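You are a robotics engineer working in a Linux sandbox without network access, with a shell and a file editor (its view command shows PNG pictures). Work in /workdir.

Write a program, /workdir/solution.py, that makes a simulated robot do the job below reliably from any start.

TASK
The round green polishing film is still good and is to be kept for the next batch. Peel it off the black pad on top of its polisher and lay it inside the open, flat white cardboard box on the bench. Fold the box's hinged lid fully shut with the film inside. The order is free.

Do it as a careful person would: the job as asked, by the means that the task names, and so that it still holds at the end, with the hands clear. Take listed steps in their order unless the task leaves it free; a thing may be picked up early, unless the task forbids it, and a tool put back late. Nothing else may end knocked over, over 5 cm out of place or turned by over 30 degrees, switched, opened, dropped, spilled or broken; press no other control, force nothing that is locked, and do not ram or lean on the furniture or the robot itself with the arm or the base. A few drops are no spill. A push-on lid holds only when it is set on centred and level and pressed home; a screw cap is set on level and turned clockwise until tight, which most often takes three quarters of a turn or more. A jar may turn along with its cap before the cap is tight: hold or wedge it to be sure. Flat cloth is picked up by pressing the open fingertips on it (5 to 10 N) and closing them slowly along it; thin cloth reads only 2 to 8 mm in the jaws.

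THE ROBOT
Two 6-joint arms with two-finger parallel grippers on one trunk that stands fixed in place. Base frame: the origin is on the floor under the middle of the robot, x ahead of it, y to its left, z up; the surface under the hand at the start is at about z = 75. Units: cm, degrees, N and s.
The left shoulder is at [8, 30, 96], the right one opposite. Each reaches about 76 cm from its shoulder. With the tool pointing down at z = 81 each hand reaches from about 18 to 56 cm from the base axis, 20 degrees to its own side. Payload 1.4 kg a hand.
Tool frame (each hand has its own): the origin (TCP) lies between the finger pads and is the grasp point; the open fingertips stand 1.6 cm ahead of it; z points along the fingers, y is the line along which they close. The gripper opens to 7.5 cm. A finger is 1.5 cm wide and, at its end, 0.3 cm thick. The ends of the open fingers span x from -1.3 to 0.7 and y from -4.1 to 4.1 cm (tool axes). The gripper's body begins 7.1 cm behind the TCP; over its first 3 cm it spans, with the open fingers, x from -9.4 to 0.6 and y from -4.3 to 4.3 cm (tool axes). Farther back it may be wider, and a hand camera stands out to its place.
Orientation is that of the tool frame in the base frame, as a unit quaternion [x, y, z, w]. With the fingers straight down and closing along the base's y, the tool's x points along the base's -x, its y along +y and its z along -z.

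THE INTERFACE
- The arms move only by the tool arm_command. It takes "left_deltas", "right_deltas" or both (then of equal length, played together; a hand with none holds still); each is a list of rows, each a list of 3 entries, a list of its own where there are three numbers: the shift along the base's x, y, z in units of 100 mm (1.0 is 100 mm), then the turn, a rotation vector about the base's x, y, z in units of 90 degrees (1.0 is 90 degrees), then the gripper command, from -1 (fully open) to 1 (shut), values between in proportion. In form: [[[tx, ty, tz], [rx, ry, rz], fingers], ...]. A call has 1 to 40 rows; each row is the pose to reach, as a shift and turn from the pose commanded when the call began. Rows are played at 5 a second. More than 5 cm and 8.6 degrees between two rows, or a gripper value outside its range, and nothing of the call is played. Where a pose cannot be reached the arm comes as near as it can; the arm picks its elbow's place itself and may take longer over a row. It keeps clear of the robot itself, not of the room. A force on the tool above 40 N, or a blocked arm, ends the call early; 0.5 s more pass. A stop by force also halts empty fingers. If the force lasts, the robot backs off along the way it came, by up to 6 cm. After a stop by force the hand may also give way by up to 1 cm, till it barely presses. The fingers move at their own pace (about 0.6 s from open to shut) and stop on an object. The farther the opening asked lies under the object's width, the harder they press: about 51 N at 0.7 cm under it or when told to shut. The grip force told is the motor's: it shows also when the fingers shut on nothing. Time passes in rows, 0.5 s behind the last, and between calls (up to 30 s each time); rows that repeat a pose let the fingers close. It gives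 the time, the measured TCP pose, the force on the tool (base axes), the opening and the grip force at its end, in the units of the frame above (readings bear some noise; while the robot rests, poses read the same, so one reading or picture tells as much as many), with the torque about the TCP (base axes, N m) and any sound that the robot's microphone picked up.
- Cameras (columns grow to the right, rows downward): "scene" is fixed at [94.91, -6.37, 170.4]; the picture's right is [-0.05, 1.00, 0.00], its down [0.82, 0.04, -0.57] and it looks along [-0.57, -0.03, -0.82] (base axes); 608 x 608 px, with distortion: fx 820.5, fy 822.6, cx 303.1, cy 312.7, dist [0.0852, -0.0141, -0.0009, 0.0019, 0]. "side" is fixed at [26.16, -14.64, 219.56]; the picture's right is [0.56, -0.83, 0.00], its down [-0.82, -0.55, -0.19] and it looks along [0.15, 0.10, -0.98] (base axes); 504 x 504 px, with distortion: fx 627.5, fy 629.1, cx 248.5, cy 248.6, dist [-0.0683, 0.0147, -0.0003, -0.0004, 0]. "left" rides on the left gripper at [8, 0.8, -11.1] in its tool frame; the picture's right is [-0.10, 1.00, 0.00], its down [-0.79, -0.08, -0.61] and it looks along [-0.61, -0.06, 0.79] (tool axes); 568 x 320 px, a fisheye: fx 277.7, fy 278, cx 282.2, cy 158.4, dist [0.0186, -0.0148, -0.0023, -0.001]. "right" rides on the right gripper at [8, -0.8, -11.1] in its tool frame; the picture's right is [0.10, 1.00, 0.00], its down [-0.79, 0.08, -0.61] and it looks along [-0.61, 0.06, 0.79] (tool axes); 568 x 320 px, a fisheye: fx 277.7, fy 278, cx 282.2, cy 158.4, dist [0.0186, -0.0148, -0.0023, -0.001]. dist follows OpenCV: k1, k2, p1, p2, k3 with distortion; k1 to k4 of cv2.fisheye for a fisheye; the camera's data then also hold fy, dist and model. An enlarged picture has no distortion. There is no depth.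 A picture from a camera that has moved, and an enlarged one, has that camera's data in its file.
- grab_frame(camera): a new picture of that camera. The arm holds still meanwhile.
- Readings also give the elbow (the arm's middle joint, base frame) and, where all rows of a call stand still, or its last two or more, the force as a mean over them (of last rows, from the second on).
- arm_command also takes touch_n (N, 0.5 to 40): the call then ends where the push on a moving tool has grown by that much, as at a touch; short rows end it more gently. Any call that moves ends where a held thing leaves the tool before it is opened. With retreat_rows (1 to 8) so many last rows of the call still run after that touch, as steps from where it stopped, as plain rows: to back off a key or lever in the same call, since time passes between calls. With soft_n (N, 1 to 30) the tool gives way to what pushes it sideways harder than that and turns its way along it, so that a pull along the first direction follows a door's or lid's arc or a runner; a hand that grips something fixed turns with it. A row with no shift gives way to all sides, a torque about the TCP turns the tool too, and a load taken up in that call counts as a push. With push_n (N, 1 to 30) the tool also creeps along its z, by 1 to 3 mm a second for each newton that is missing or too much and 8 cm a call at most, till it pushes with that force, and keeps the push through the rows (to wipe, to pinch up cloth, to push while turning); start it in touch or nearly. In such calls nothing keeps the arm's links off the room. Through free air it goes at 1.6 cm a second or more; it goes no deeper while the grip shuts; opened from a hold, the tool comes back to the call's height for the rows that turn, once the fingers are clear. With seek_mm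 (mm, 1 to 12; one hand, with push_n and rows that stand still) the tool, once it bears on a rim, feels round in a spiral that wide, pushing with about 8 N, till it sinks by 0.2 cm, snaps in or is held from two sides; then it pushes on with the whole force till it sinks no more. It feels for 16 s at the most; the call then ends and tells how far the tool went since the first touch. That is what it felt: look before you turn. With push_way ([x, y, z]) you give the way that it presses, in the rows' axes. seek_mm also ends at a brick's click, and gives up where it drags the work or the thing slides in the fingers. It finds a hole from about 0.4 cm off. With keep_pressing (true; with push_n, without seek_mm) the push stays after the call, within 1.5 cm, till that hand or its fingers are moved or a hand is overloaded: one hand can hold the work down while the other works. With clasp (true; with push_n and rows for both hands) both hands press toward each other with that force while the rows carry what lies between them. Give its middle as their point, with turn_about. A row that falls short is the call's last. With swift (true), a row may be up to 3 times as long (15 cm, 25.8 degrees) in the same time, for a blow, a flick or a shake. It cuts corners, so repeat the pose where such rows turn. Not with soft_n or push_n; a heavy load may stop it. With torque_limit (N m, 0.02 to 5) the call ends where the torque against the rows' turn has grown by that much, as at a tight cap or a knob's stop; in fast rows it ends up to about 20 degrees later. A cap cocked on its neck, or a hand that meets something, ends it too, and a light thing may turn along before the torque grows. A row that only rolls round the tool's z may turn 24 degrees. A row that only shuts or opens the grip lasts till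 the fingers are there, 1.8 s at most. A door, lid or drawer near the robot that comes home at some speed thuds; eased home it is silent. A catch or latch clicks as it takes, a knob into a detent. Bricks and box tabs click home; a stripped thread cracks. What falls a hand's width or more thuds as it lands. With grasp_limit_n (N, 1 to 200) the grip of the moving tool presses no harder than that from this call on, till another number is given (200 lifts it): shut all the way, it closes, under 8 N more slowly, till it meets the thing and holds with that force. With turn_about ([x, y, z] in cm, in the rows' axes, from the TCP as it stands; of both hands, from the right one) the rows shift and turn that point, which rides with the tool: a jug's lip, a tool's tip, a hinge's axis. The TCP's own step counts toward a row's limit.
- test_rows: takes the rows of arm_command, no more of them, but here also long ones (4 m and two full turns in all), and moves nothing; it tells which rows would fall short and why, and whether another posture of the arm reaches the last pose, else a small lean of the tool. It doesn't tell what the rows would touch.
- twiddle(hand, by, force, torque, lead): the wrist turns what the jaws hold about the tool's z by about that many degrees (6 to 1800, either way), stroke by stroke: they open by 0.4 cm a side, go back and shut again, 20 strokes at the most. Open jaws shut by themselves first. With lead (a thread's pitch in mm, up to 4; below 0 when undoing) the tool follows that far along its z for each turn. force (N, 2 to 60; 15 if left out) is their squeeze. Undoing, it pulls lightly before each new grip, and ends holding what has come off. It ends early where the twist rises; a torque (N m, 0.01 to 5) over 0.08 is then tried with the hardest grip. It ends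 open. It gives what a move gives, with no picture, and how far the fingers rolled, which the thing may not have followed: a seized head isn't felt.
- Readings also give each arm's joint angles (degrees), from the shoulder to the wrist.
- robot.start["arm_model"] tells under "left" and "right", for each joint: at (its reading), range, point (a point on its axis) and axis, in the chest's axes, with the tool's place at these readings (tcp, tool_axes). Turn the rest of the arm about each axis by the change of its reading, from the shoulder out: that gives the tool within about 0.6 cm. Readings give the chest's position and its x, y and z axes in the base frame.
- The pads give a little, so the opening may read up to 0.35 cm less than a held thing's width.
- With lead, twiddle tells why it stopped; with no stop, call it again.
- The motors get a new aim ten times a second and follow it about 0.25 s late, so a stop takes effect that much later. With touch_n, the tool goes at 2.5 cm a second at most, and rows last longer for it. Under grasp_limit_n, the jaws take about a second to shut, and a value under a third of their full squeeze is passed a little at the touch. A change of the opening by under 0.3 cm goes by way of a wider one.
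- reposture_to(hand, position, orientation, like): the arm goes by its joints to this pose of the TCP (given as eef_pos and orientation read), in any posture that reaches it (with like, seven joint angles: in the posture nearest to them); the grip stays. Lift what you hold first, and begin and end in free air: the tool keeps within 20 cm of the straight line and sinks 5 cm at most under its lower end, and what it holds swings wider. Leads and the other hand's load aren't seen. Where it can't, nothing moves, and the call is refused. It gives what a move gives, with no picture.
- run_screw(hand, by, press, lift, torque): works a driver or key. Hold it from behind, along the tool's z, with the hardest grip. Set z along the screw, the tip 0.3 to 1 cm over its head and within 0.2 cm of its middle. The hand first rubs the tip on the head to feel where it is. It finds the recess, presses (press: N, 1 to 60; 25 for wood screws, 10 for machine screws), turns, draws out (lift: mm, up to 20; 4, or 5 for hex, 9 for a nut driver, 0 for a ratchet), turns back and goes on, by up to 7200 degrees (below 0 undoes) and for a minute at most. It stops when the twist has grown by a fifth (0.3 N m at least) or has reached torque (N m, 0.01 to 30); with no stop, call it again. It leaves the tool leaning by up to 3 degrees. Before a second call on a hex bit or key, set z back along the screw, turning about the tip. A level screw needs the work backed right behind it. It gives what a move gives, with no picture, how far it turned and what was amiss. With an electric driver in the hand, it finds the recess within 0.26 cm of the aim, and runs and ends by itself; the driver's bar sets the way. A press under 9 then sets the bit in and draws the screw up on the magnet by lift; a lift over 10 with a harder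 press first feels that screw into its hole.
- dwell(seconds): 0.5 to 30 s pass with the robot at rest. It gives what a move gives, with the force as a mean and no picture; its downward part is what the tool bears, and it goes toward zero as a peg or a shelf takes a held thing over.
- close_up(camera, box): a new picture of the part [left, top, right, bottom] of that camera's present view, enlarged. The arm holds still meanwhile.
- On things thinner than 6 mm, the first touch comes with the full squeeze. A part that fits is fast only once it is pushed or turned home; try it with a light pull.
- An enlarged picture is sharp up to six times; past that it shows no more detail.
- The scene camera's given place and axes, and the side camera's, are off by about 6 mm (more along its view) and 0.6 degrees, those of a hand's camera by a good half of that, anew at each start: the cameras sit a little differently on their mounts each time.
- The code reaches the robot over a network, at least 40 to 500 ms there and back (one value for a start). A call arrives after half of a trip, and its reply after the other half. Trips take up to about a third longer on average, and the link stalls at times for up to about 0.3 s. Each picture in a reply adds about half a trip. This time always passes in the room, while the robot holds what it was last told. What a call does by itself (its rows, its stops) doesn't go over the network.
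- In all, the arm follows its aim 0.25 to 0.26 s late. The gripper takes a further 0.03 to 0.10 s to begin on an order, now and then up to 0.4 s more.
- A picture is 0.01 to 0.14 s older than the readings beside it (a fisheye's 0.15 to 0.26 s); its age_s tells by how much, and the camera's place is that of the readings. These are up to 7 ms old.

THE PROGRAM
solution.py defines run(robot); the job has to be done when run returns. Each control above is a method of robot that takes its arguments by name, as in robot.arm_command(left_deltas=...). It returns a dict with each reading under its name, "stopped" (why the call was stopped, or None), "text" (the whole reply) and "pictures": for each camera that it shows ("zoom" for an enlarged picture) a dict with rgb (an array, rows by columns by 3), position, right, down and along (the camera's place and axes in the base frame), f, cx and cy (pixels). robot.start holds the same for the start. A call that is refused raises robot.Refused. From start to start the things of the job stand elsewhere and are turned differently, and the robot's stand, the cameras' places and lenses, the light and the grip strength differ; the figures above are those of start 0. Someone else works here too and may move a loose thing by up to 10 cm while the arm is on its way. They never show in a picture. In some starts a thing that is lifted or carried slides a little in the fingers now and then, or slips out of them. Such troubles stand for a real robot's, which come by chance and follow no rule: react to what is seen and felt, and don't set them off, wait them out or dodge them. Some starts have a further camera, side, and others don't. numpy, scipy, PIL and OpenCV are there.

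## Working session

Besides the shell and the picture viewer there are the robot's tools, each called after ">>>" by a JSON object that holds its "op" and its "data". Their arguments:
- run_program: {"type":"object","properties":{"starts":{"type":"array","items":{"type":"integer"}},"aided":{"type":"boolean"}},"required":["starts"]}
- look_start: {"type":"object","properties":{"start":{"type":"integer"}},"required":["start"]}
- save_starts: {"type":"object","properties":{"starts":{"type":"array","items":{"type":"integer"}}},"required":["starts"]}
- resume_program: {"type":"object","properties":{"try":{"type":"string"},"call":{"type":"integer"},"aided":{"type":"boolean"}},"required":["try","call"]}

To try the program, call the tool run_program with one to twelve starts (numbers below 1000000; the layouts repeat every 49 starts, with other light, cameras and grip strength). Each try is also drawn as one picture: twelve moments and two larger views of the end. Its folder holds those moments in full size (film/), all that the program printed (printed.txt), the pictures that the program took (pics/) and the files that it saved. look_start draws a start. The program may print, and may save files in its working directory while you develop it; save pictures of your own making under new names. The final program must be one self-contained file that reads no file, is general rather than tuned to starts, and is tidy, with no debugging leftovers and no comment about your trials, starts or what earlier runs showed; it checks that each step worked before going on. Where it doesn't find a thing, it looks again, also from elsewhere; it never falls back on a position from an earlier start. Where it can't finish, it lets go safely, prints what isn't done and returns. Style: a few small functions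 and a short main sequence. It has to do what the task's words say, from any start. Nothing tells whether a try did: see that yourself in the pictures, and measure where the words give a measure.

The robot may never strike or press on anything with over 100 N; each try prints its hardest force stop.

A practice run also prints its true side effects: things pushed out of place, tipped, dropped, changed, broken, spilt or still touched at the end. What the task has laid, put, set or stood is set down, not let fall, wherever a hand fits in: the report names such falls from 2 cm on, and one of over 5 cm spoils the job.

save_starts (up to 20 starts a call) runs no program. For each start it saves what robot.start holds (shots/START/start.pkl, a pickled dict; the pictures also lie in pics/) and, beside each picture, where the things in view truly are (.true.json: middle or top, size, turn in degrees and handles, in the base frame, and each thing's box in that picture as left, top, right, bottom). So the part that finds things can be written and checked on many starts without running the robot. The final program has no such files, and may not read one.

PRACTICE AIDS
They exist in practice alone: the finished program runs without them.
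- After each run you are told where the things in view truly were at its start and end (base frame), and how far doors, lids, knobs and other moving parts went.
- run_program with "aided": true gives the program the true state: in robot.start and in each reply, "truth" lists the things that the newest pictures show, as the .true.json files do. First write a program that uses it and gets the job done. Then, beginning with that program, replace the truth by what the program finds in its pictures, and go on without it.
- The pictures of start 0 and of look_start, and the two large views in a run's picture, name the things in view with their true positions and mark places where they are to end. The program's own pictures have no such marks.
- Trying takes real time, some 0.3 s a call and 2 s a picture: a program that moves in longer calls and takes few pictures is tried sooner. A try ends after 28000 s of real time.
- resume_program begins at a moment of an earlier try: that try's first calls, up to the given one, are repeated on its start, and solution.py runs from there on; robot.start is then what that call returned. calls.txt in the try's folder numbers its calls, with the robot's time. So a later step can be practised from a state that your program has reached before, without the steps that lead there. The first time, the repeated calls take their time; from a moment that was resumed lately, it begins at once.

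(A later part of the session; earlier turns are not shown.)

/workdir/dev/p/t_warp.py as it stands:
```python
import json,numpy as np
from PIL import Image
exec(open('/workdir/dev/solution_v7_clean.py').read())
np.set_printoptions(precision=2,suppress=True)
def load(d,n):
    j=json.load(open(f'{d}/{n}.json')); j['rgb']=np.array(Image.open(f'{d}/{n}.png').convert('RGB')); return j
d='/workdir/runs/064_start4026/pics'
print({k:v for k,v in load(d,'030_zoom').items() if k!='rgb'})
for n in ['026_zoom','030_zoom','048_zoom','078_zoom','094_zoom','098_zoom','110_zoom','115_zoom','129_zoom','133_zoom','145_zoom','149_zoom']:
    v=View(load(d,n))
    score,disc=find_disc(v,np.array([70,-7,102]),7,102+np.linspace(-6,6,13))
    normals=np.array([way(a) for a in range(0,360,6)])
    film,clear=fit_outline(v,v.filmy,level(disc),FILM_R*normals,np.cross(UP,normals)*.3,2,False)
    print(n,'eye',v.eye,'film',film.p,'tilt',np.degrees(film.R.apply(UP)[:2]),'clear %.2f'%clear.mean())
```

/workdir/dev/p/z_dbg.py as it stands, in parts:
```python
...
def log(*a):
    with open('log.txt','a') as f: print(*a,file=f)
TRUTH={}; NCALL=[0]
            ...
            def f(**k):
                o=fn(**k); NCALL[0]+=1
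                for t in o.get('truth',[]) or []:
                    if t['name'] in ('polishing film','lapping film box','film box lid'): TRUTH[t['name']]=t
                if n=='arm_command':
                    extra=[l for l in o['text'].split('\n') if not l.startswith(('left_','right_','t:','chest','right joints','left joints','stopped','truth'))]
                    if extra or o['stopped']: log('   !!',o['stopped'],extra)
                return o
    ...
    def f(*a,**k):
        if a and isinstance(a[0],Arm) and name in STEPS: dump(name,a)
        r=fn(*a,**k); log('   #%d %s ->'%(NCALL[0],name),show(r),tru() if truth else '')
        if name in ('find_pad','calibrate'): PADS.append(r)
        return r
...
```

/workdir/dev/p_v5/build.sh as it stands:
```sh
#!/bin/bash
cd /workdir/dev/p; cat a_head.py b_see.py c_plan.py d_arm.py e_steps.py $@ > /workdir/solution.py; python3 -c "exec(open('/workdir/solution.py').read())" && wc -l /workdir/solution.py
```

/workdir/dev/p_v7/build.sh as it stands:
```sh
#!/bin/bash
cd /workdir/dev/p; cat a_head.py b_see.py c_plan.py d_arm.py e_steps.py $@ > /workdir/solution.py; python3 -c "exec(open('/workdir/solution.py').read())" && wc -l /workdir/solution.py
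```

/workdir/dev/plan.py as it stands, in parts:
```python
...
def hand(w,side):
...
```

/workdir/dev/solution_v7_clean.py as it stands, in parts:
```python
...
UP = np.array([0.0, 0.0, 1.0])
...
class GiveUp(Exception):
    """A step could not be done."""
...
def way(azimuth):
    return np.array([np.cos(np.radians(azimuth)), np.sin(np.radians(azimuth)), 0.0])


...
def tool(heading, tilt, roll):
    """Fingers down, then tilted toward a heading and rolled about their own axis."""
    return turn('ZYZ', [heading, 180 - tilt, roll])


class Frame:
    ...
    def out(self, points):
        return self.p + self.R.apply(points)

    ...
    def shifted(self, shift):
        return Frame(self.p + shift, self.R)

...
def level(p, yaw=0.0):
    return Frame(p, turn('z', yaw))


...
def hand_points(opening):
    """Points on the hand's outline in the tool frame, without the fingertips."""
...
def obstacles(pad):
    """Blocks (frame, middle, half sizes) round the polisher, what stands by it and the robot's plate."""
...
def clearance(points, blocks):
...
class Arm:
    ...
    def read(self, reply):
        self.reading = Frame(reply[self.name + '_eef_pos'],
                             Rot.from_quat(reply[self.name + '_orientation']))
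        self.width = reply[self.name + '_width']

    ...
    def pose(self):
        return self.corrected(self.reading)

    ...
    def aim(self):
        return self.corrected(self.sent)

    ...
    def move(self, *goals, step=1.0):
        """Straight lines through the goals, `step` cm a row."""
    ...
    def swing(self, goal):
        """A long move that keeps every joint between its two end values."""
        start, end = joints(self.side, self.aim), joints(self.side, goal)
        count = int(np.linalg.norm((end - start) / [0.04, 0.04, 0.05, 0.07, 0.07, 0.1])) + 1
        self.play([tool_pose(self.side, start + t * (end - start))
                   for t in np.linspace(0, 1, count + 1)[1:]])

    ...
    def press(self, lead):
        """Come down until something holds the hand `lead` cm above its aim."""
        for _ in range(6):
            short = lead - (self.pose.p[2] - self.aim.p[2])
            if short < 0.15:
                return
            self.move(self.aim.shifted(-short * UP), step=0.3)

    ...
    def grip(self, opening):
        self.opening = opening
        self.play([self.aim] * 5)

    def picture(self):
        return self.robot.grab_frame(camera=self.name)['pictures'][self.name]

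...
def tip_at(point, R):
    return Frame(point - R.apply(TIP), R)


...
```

View /workdir/runs/064_start4026/film.png

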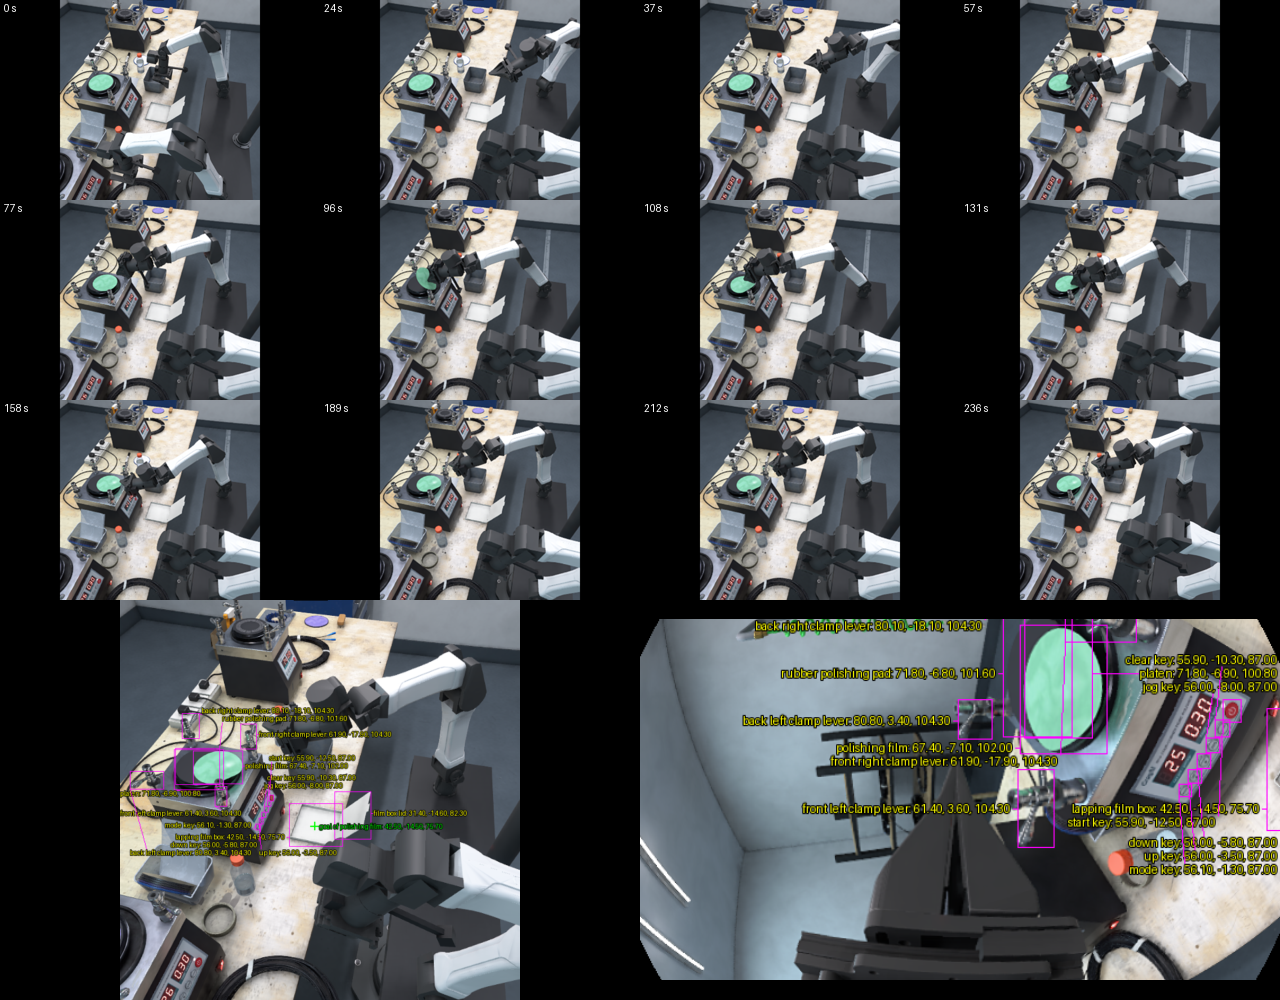

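```bash
cd /workdir/dev/p; for f in /workdir/runs/0{32,38,40,48,63}_*/log.txt; do s=$(echo $f | sed 's/.*start\([0-9]*\).*/\1/'); echo "$((s%49)) $(grep -m1 'calibrate ->' $f | sed 's/.*calibrate -> //' | cut -c1-42)"; done | sort -n | uniq -w3 | awk '{printf "%s | ", $0} NR%3==0{print ""}'
```

```text
1 <[ 66.76   7.74 102.05] yaw -1.0 tilt [0.  | 2 <[ 71.71  -6.57 101.99] yaw -0.6 tilt [0.  | 4 <[ 71.75  -8.25 102.22] yaw -0.7 tilt [0.  | 
6  | 6 <[ 71.62  -6.85 101.98] yaw -1.0 tilt [0.  | 7 <[ 61.6    2.42 102.12] yaw -0.8 tilt [0.  | 
8 <[ 71.82  -4.54 102.32] yaw 0.7 tilt [0. 0 | 10 <[ 62.53  31.3  102.04] yaw 44.4 tilt [0.  | 11 <[ 71.55  -7.14 102.07] yaw -1.3 tilt [0.  | 
12 <[ 71.8   -6.21 102.13] yaw -0.4 tilt [0.  | 13 <[ 72.08   2.93 102.27] yaw -0.6 tilt [0.  | 14 <[ 71.87  -7.96 101.89] yaw -0.6 tilt [0.  | 
15 <[ 71.99  -2.13 102.27] yaw -0.5 tilt [0.  | 16 <[ 76.63  24.66 101.93] yaw 43.3 tilt [0.  | 17 <[ 67.52  -6.92 101.94] yaw -1.3 tilt [0.  | 
18 <[ 71.67  -6.52 101.78] yaw -0.7 tilt [0.  | 19 <[ 74.08 -27.89 102.02] yaw -46.2 tilt [0. | 20 <[ 71.91  -6.97 102.27] yaw -1.0 tilt [0.  | 
22 <[ 59.49 -48.83 102.05] yaw -45.4 tilt [0. | 23 <[ 66.42   3.65 102.04] yaw 0.2 tilt [0. 0 | 24 <[ 76.51  17.86 102.03] yaw 44.6 tilt [0.  | 
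26 <[ 72.26  -2.19 102.09] yaw -1.8 tilt [0.  | 27 <[ 67.11   3.01 102.15] yaw -0.3 tilt [0.  | 29 <[ 66.17  -4.31 102.58] yaw -1.2 tilt [0.  | 
31 <[ 71.51  -6.94 102.03] yaw -1.1 tilt [0.  | 32 <[ 72.49  13.19 102.18] yaw -0.1 tilt [0.  | 33 <[ 72.05  -7.06 102.01] yaw -1.2 tilt [0.  | 
35 <[ 66.8  -11.85 102.03] yaw -1.1 tilt [0.  | 36 <[ 71.95   3.18 102.05] yaw -0.5 tilt [0.  | 38 <[ 71.04  -6.53 101.98] yaw -0.8 tilt [0.  | 
39 <[ 71.93  -6.62 102.17] yaw -1.0 tilt [0.  | 41 <[ 71.78   3.18 101.81] yaw -0.5 tilt [0.  | 42 <[ 71.73  -6.46 102.06] yaw -0.8 tilt [0.  | 
43 <[ 72.04   3.16 102.04] yaw -0.4 tilt [0.  | 44 <[ 72.32 -16.37 101.84] yaw -0.8 tilt [0.  | 45 <[ 61.2    2.77 101.98] yaw -0.4 tilt [0.  | 
46 <[ 76.86  31.64 102.14] yaw 44.9 tilt [0.  | 47 <[ 61.55   3.19 102.09] yaw 0.2 tilt [0. 0 | 48 <[ 61.79  -6.89 102.06] yaw -0.6 tilt [0.  | 
```

```bash
cd /workdir/dev/p && cat > t_roll.py <<'E'
exec(open('/workdir/dev/solution_v7_clean.py').read())
np.set_printoptions(precision=1,suppress=True,linewidth=200)
pad=level([66.5,-4.3,101.9],0); hand=hand_points(0)
for tilt in (66,72,77,82):
  for roll in (0,20,-20,30,-30,45,-45):
    R=tool(0,tilt,roll)
    row=[]
    for r in (0,1,2,3,4,5,6.3):
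        p=tip_at(pad.out([-r,0,0])-R.apply([.7,0,0]),R)
        row.append(clearance(p.out(hand),obstacles(pad)))
    print(tilt,roll,np.array(row),'low %.1f'%(p.out(hand)[np.linalg.norm(hand[:,2:3],axis=1)<6][:,2].min()-101.9))
E
python3 t_roll.py; cat t_sim.py | head -40
```

```text
66 0 [1.8 2.7 3.4 3.4 3.4 3.5 3.8] low 1.6
66 20 [1.8 2.7 2.8 2.8 2.8 2.8 3.1] low 1.1
66 -20 [1.8 2.5 2.2 2.2 2.2 2.2 2.6] low 1.1
66 30 [1.8 2.1 2.  2.  2.  2.1 2.5] low 0.8
66 -30 [1.8 1.6 1.4 1.4 1.4 1.5 2.3] low 0.8
66 45 [0.9 0.8 0.3 0.3 0.3 0.6 1.6] low 0.5
66 -45 [1.1 0.8 0.3 0.3 0.3 0.6 1.1] low 0.5
72 0 [1.2 2.  2.9 3.3 3.4 3.5 4.1] low 1.2
72 20 [1.  1.9 2.6 2.6 2.6 2.7 3.3] low 0.7
72 -20 [1.  1.9 2.  2.  2.  2.1 2.8] low 0.7
72 30 [1.  1.9 1.7 1.7 1.7 1.7 2.4] low 0.4
72 -30 [1.  1.4 1.4 1.4 1.4 1.6 2.3] low 0.4
72 45 [ 0.2  0.1 -0.1 -0.1  0.1  1.1  1.1] low 0.1
72 -45 [ 0.2  0.1 -0.5 -0.5  0.1  0.9  0.9] low 0.1
77 0 [0.5 1.5 2.5 3.1 3.4 3.7 4.2] low 0.9
77 20 [0.4 1.4 2.4 2.5 2.5 2.8 3.3] low 0.4
77 -20 [0.4 1.4 1.9 1.9 1.9 2.3 3. ] low 0.4
77 30 [0.5 1.2 1.2 1.2 1.2 1.5 2.6] low 0.1
77 -30 [0.5 0.9 0.9 0.9 0.9 1.3 2.2] low 0.1
77 45 [-0.1 -0.1 -0.1 -0.1  0.5  0.6  0.7] low -0.3
77 -45 [-0.6 -0.3 -0.7 -0.5  0.2  0.2  0.2] low -0.3
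82 0 [0.1 1.1 2.1 3.1 3.2 3.2 3.4] low 0.6
82 20 [-0.1  0.9  1.9  2.2  2.2  2.6  3.3] low 0.1
82 -20 [-0.1  0.9  1.8  1.8  1.8  2.2  2.8] low 0.1
82 30 [-0.   0.8  0.8  0.8  0.9  1.7  2.2] low -0.3
82 -30 [-0.   0.3  0.3  0.3  0.6  1.5  1.9] low -0.3
82 45 [-0.1 -0.1 -0.1 -0.1  0.1  0.1  0.7] low -0.8
82 -45 [-0.7 -0.6 -0.7 -0.2  0.1  0.1  0.1] low -0.8
import sys,pickle; sys.path.insert(0,'..')
for f in ('a_head','b_see','c_plan','d_arm','e_steps'): exec(open(f+'.py').read())
import plan,inspect,multiprocessing as mp
np.set_printoptions(precision=1,suppress=True,linewidth=200)
L=pickle.load(open('../layouts.pkl','rb')); C={}
HANDS={s:plan.hand(1.0,s) for s in (1,-1)}
def links2(side,q):
    d=way(np.degrees(q[0])); o=np.array([6,30*side,96.])+2*d
    e=o+UPPER_ARM*(np.cos(q[1])*d+np.sin(q[1])*UP); w=e+FOREARM*(np.cos(q[1]-q[2])*d+np.sin(q[1]-q[2])*UP); c=tool_pose(side,q).out(-WRIST)
    return np.vstack([np.linspace(e,w,10),np.linspace(w,c,4)])
def gaps(arm,pose):
    l=C['l']; H,tag=HANDS[arm.side]; W=pose.out(H); K=links2(arm.side,joints(arm.side,pose)); W=np.vstack([W,K]); rad=np.r_[np.zeros(len(H)),np.full(len(K),3.5)]; tag=np.r_[tag,['link']*len(K)]
    P=Rot.from_euler('z',-l['yaw'],degrees=True).apply(W-l['film']*[1,1,0]); D=plan.env(P)
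    for k,v in plan.env(P-[-.64,48.86,0]).items():
        if k not in('bottle','tub'): D[k+'2']=v
    D['lever2']=np.minimum(plan.seg(P-[-.64,48.86,0],(-10.2,-9.6,104),(-14.6,-8.6,105.1))-.9,D['lever2'] if 0 else plan.seg(P-[-.64,48.86,0],(-10,9.2,104),(-14.6,9,105.1))-.9)
    if not C['folding'] or 0: D['lid']=plan.liddist(l,W)
    o=C['arms'][-arm.side]; O=o.sent.out(hand_points(0))[::3]
    if np.linalg.norm(o.sent.p-pose.p)<40: D['other']=np.linalg.norm(W[::7,None]-O,axis=2).min(1).repeat(7)[:len(W)]
    D['platen']=np.where(tag=='tip',9,D['platen'])
    n=min(D,key=lambda n:(D[n]-rad).min()); g=D[n]-rad; return round(g.min(),1),n,str(tag[g.argmin()])
def play(s,poses):
    C['arms'][s.side]=s
    st=[f for f in inspect.stack(0)[1:] if f.function not in ('mv','move','swing','grip','settle','press','job','<module>')]; key=st[0].function+('<'+st[1].function if st[0].function in('rest','look_out','look_down','look_at_pad') else '')
    for p in poses[::2]+poses[-1:]:
        g=gaps(s,p); r=spare_reach(joints(s.side,p))
        if g<C['min'].get(key,(99,)): C['min'][key]=g
        C['reach'][key]=min(r,C['reach'].get(key,99))
    s.sent=s.reading=poses[-1]; s.width=.14 if C['hold'] else 0; C['rows']+=len(poses)+3
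Arm.play=play; Arm.picture=lambda s:None; Arm.press=lambda s,l:None; Arm.learn=lambda s,seen,*a:seen
_init=Arm.__init__
def init(s,r,side): _init(s,r,side); C['arms'][side]=s
Arm.__init__=init
class View:
    def __init__(s,*a): pass
Arm.view=lambda s,p=None:None
fit_fingers=lambda *a:(None,np.zeros(3)); find_squares=lambda *a:[C['box'].shifted(1.4*UP)]; fit_box=lambda *a:(C['box'],np.ones(3))
lid_vote=lambda v,b:float(abs((b.yaw-C['box'].yaw+180)%360-180)<5); find_pad=lambda *a:C['pad']; find_film=lambda v,box,*a:box
_ps=plan_stroke
def plan_stroke(a,p):
```

```bash
cd /workdir/dev/p && cat > x_many3.py <<'E'
SHOTS=[]
COUNT=12
SETS=[(70,28,1.4,0)]
def film_now(arm):
    arm.robot.grab_frame(camera='scene'); f=TRUTH['polishing film']; return np.array(f['centre']),f['top_z']
def stroke(arm,pad,c,start,shift,tilt,roll,lead,opening,tag):
    R=tool(pad.yaw,tilt,roll); touch=tip_at(start-R.apply([.7,0,0]),R); arm.opening=opening
    arm.move(touch.shifted(2.5*UP),touch.shifted(1.5*UP)); arm.move(touch.shifted(.1*UP),step=.3); arm.press(lead)
    a=arm.pose.p; lag=a[2]-arm.aim.p[2]
    arm.move(arm.aim.shifted(shift*(1+(.7 if tag=='out' else .1)/np.linalg.norm(shift))),step=.25); b=arm.pose.p
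    arm.move(touch.shifted(shift+2.5*UP),step=.5)
    c2,top=film_now(arm)
    log('EXP',tag,tilt,roll,lead,opening,'lag %.2f r %.1f tip %.1f moved %.1f'%(lag,np.linalg.norm((start-pad.p+HOME[0]-c)[:2]),np.linalg.norm((b-a)[:2]),np.linalg.norm((c2-c)[:2])),c2,top,'CLING'*int(c2[2]>102.3))
    if c2[2]>102.3:
        arm.picture()
        arm.grip(4); arm.grip(0); c2,top=film_now(arm); log('REM open',c2,top,'FREE' if c2[2]<102.3 else 'still')
        if c2[2]>102.3: raise GiveUp('stuck')
    return c2
HOME=[]
def peel_film(arm,pad):
    home,_=film_now(arm); HOME.append(home); out=-way(pad.yaw); R=tool(pad.yaw,SETS[0][0],SETS[0][1])
    arm.swing(tip_at(pad.p+10*out+9*UP,R)); arm.move(tip_at(pad.p+5*out+4*UP,R)); c=home
    for i in range(COUNT):
        off=(c-home)*[1,1,0]; s=SETS[i//2%len(SETS)]
        if np.linalg.norm(off)>5.5: raise GiveUp('off')
        if off@out<1.3:
            ahead=(1,2,3)[i//2%3]; start=pad.p+off+ahead*out; shift=3*out-off
            shift*=min(1,(6.2-(start-pad.p)@out)/np.linalg.norm(shift))
            c=stroke(arm,pad,c,start,shift,*s,'out')
        else:
            shift=-off*min(1.0,3.3/np.linalg.norm(off))
            c=stroke(arm,pad,c,pad.p+min(5.8,off@out+(1.5,2.2,3)[i//2%3])*out,shift,*s,'in')
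    raise GiveUp('end of experiment')
E
./build.sh z_dbg.py z_opt.py x_many3.py
```

```text
1063 /workdir/solution.py
```

>>> {"op": "run_program", "data": {"starts": [4901,4929], "aided": true}}

```text
start 4901: the program ran to its end; ended at 196 s after 108 calls; force stops 0; side effects: none; picture: runs/068_start4901/film.png
truly, at the start (base frame, cm): polishing film middle [66.8, 8.1, 101.9]; lapping film box middle [39.3, 0.6, 75.7], turned 174.0 degrees; film box lid middle [38.1, -10.4, 82.3], turned to 125.0 degrees (shut 0.0, open 125.0); bottle cap middle [51.3, 26.7, 90.2], turned -70.0 degrees; waste water tub middle [46.0, -23.5, 80.0], turned -90.0 degrees; water bottle middle [51.3, 26.7, 82.8], turned -70.0 degrees; mode key middle [51.1, 13.7, 87.0], slid to -0.0 (shut 0.0, open 0.1); masking tape roll middle [54.4, 37.3, 76.0], turned -60.0 degrees; up key middle [51.0, 11.5, 87.0], slid to -0.0 (shut 0.0, open 0.1); bottle cap middle [61.0, -35.5, 90.2], turned -70.0 degrees; mains switch middle [48.4, 48.4, 78.5], turned to 12.0 degrees (shut -12.0, open 12.0); water bottle middle [61.0, -35.5, 82.8], turned -70.0 degrees; down key middle [51.0, 9.2, 87.0], slid to -0.0 (shut 0.0, open 0.1); start key middle [50.4, 51.2, 87.0], slid to -0.0 (shut 0.0, open 0.1); front left clamp lever middle [56.4, 18.6, 104.3], turned to 0.0 degrees (shut 0.0, open 115.0); jog key middle [51.0, 7.0, 87.0], slid to -0.0 (shut 0.0, open 0.1)
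truly, at the end (base frame, cm): polishing film middle [66.7, 7.6, 101.9]; lapping film box middle [39.3, 0.6, 75.7], turned 174.0 degrees; film box lid middle [38.1, -10.4, 82.3], turned to 125.0 degrees (shut 0.0, open 125.0); rubber polishing pad middle [66.8, 8.0, 101.6], turned -90.0 degrees; platen middle [66.8, 8.1, 100.8], turned to 0.0 degrees (shut 0.0, open 360.0); front left clamp lever middle [56.4, 18.6, 104.3], turned to 0.0 degrees (shut 0.0, open 115.0); front right clamp lever middle [56.9, -2.9, 104.3], turned to 0.0 degrees (shut 0.0, open 115.0); back left clamp lever middle [75.8, 18.4, 104.3], turned to 0.0 degrees (shut 0.0, open 115.0); back right clamp lever middle [75.1, -3.1, 104.3], turned to 0.0 degrees (shut 0.0, open 115.0); second fibre polisher middle [63.6, 7.8, 91.2], turned -91.0 degrees; down key middle [51.0, 9.2, 87.0], slid to -0.0 (shut 0.0, open 0.1); jog key middle [51.0, 7.0, 87.0], slid to -0.0 (shut 0.0, open 0.1); up key middle [51.0, 11.5, 87.0], slid to -0.0 (shut 0.0, open 0.1); clear key middle [50.9, 4.7, 87.0], slid to -0.0 (shut 0.0, open 0.1); mode key middle [51.1, 13.7, 87.0], slid to -0.0 (shut 0.0, open 0.1); start key middle [50.9, 2.5, 87.0], slid to -0.0 (shut 0.0, open 0.1)
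truly, parts that move: film box lid turns from 0 (shut) to 125 (open) degrees: 125 at the start, 125 to 125 on the way, 125 at the end; mode key slides from 0 (shut) to 1 (open) mm: -0 at the start, -0 to -0 on the way, -0 at the end; up key slides from 0 (shut) to 1 (open) mm: -0 at the start, -0 to -0 on the way, -0 at the end; mains switch turns from -12 (shut) to 12 (open) degrees: 12 at the start, 12 to 12 on the way, 12 at the end; down key slides from 0 (shut) to 1 (open) mm: -0 at the start, -0 to -0 on the way, -0 at the end; start key slides from 0 (shut) to 1 (open) mm: -0 at the start, -0 to -0 on the way, -0 at the end; front left clamp lever turns from 0 (shut) to 115 (open) degrees: 0 at the start, 0 to 0 on the way, 0 at the end; jog key slides from 0 (shut) to 1 (open) mm: -0 at the start, -0 to -0 on the way, -0 at the end
Not done: the film is not in the box and the lid is not shut (end of experiment).

start 4929: the program ran to its end; ended at 206 s after 106 calls; force stops 0; side effects: none; picture: runs/068_start4929/film.png
truly, at the start (base frame, cm): polishing film middle [66.8, -1.9, 101.9]; lapping film box middle [35.3, -0.8, 75.7], turned -180.0 degrees; film box lid middle [35.4, -11.9, 82.3], turned to 125.0 degrees (shut 0.0, open 125.0); waste water tub middle [46.0, -33.5, 80.0], turned -90.0 degrees; bottle cap middle [51.3, 16.7, 90.2], turned -70.0 degrees; jog key middle [50.4, 45.6, 87.0], slid to -0.0 (shut 0.0, open 0.1); water bottle middle [51.3, 16.7, 82.8], turned -70.0 degrees; masking tape roll middle [54.4, 27.3, 76.0], turned -60.0 degrees; down key middle [50.4, 47.9, 87.0], slid to -0.0 (shut 0.0, open 0.1); short-tailed cable coil middle [32.4, 47.3, 76.1], turned -90.0 degrees; up key middle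 [50.4, 50.1, 87.0], slid to -0.0 (shut 0.0, open 0.1); front right clamp lever middle [54.7, 37.4, 104.3], turned to 112.0 degrees (shut 0.0, open 115.0); mains switch middle [48.9, -10.2, 78.5], turned to 12.0 degrees (shut -12.0, open 12.0); mode key middle [50.4, 52.4, 87.0], slid to -0.0 (shut 0.0, open 0.1); start key middle [50.9, -7.5, 87.0], slid to -0.0 (shut 0.0, open 0.1); bottle cap middle [61.0, -45.5, 90.2], turned -70.0 degrees
truly, at the end (base frame, cm): polishing film middle [66.6, -1.6, 101.9]; lapping film box middle [35.3, -0.8, 75.7], turned -180.0 degrees; film box lid middle [35.4, -11.9, 82.3], turned to 125.0 degrees (shut 0.0, open 125.0); rubber polishing pad middle [66.8, -1.9, 101.6], turned -90.0 degrees; platen middle [66.8, -1.9, 100.8], turned to -0.0 degrees (shut 0.0, open 360.0); platen crank middle [66.1, -2.2, 100.0], turned to 0.0 degrees (shut 0.0, open 360.0); front right clamp lever middle [56.9, -12.9, 104.3], turned to 0.0 degrees (shut 0.0, open 115.0); front left clamp lever middle [56.4, 8.6, 104.3], turned to 0.0 degrees (shut 0.0, open 115.0); back right clamp lever middle [75.1, -13.1, 104.3], turned to 0.0 degrees (shut 0.0, open 115.0); back left clamp lever middle [75.8, 8.4, 104.3], turned to 0.0 degrees (shut 0.0, open 115.0); second fibre polisher middle [63.6, -2.2, 91.2], turned -91.0 degrees; jog key middle [51.0, -3.0, 87.0], slid to -0.0 (shut 0.0, open 0.1); down key middle [51.0, -0.8, 87.0], slid to -0.0 (shut 0.0, open 0.1); clear key middle [50.9, -5.3, 87.0], slid to -0.0 (shut 0.0, open 0.1); up key middle [51.0, 1.5, 87.0], slid to -0.0 (shut 0.0, open 0.1); start key middle [50.9, -7.5, 87.0], slid to -0.0 (shut 0.0, open 0.1)
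truly, parts that move: film box lid turns from 0 (shut) to 125 (open) degrees: 125 at the start, 125 to 125 on the way, 125 at the end; jog key slides from 0 (shut) to 1 (open) mm: -0 at the start, -0 to -0 on the way, -0 at the end; down key slides from 0 (shut) to 1 (open) mm: -0 at the start, -0 to -0 on the way, -0 at the end; up key slides from 0 (shut) to 1 (open) mm: -0 at the start, -0 to -0 on the way, -0 at the end; front right clamp lever turns from 0 (shut) to 115 (open) degrees: 112 at the start, 0 to 112 on the way, 0 at the end; mains switch turns from -12 (shut) to 12 (open) degrees: 12 at the start, 12 to 12 on the way, 12 at the end; mode key slides from 0 (shut) to 1 (open) mm: -0 at the start, -0 to -0 on the way, -0 at the end; start key slides from 0 (shut) to 1 (open) mm: -0 at the start, -0 to -0 on the way, -0 at the end
Not done: the film is not in the box and the lid is not shut (end of experiment).
```

```bash
cd /workdir; grep -h "^EXP\|^REM\|!!" runs/068_*/log.txt | cut -c1-130
```

```text
EXP out 70 28 1.4 0 lag 1.41 r 1.0 tip 2.9 moved 3.0 [ 63.9   8.7 101.9] 101.9 
EXP in 70 28 1.4 0 lag 1.37 r 1.6 tip 2.7 moved 3.0 [ 66.6   7.4 101.9] 101.9 
EXP out 70 28 1.4 0 lag 1.26 r 2.0 tip 3.3 moved 3.1 [ 63.7   8.4 101.9] 101.9 
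EXP in 70 28 1.4 0 lag 1.35 r 2.2 tip 3.0 moved 3.1 [ 66.6   7.4 101.9] 101.9 
EXP out 70 28 1.4 0 lag 1.29 r 3.0 tip 3.1 moved 2.8 [ 63.9   8.1 101.9] 101.9 
EXP in 70 28 1.4 0 lag 1.41 r 2.9 tip 2.8 moved 2.8 [ 66.7   7.6 101.9] 101.9 
EXP out 70 28 1.4 0 lag 1.32 r 1.0 tip 2.8 moved 2.9 [ 63.9   8.5 101.9] 101.9 
EXP in 70 28 1.4 0 lag 1.36 r 1.6 tip 2.7 moved 2.9 [ 66.7   7.6 101.9] 101.9 
EXP out 70 28 1.4 0 lag 1.30 r 2.0 tip 3.2 moved 3.2 [ 63.6   8.4 101.9] 101.9 
EXP in 70 28 1.4 0 lag 1.29 r 2.2 tip 2.9 moved 3.3 [ 66.7   7.4 101.9] 101.9 
EXP out 70 28 1.4 0 lag 1.29 r 3.0 tip 3.3 moved 3.2 [ 63.6   8.2 101.9] 101.9 
EXP in 70 28 1.4 0 lag 1.39 r 2.6 tip 3.1 moved 3.2 [ 66.7   7.6 101.9] 101.9 
EXP out 70 28 1.4 0 lag 1.35 r 1.0 tip 2.9 moved 2.8 [ 64.   -2.4 101.9] 101.9 
EXP in 70 28 1.4 0 lag 1.31 r 1.6 tip 2.5 moved 2.8 [ 66.6  -1.4 101.9] 101.9 
EXP out 70 28 1.4 0 lag 1.34 r 2.0 tip 2.9 moved 3.0 [ 63.7  -2.  101.9] 101.9 
EXP in 70 28 1.4 0 lag 1.26 r 2.2 tip 2.9 moved 2.7 [ 66.4  -1.5 101.9] 101.9 
EXP out 70 28 1.4 0 lag 1.28 r 3.0 tip 3.0 moved 2.8 [ 63.6  -2.  101.9] 101.9 
EXP in 70 28 1.4 0 lag 1.41 r 2.6 tip 3.0 moved 3.1 [ 66.7  -1.6 101.9] 101.9 
EXP out 70 28 1.4 0 lag 1.38 r 1.0 tip 2.9 moved 2.8 [ 64.   -2.3 101.9] 101.9 
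EXP in 70 28 1.4 0 lag 1.37 r 1.6 tip 2.5 moved 2.7 [ 66.5  -1.3 101.9] 101.9 
EXP out 70 28 1.4 0 lag 1.34 r 2.0 tip 3.1 moved 2.9 [ 63.7  -1.9 101.9] 101.9 
EXP in 70 28 1.4 0 lag 1.38 r 2.2 tip 2.8 moved 2.9 [ 66.5  -1.3 101.9] 101.9 
EXP out 70 28 1.4 0 lag 1.30 r 3.0 tip 2.9 moved 2.9 [ 63.7  -1.9 101.9] 101.9 
EXP in 70 28 1.4 0 lag 1.37 r 2.7 tip 3.0 moved 2.9 [ 66.6  -1.6 101.9] 101.9 
```

```bash
cd /workdir/dev/p && sed -i 's/^COUNT=12/COUNT=56/' x_many3.py && ./build.sh z_dbg.py z_opt.py x_many3.py
```

```text
1063 /workdir/solution.py
```

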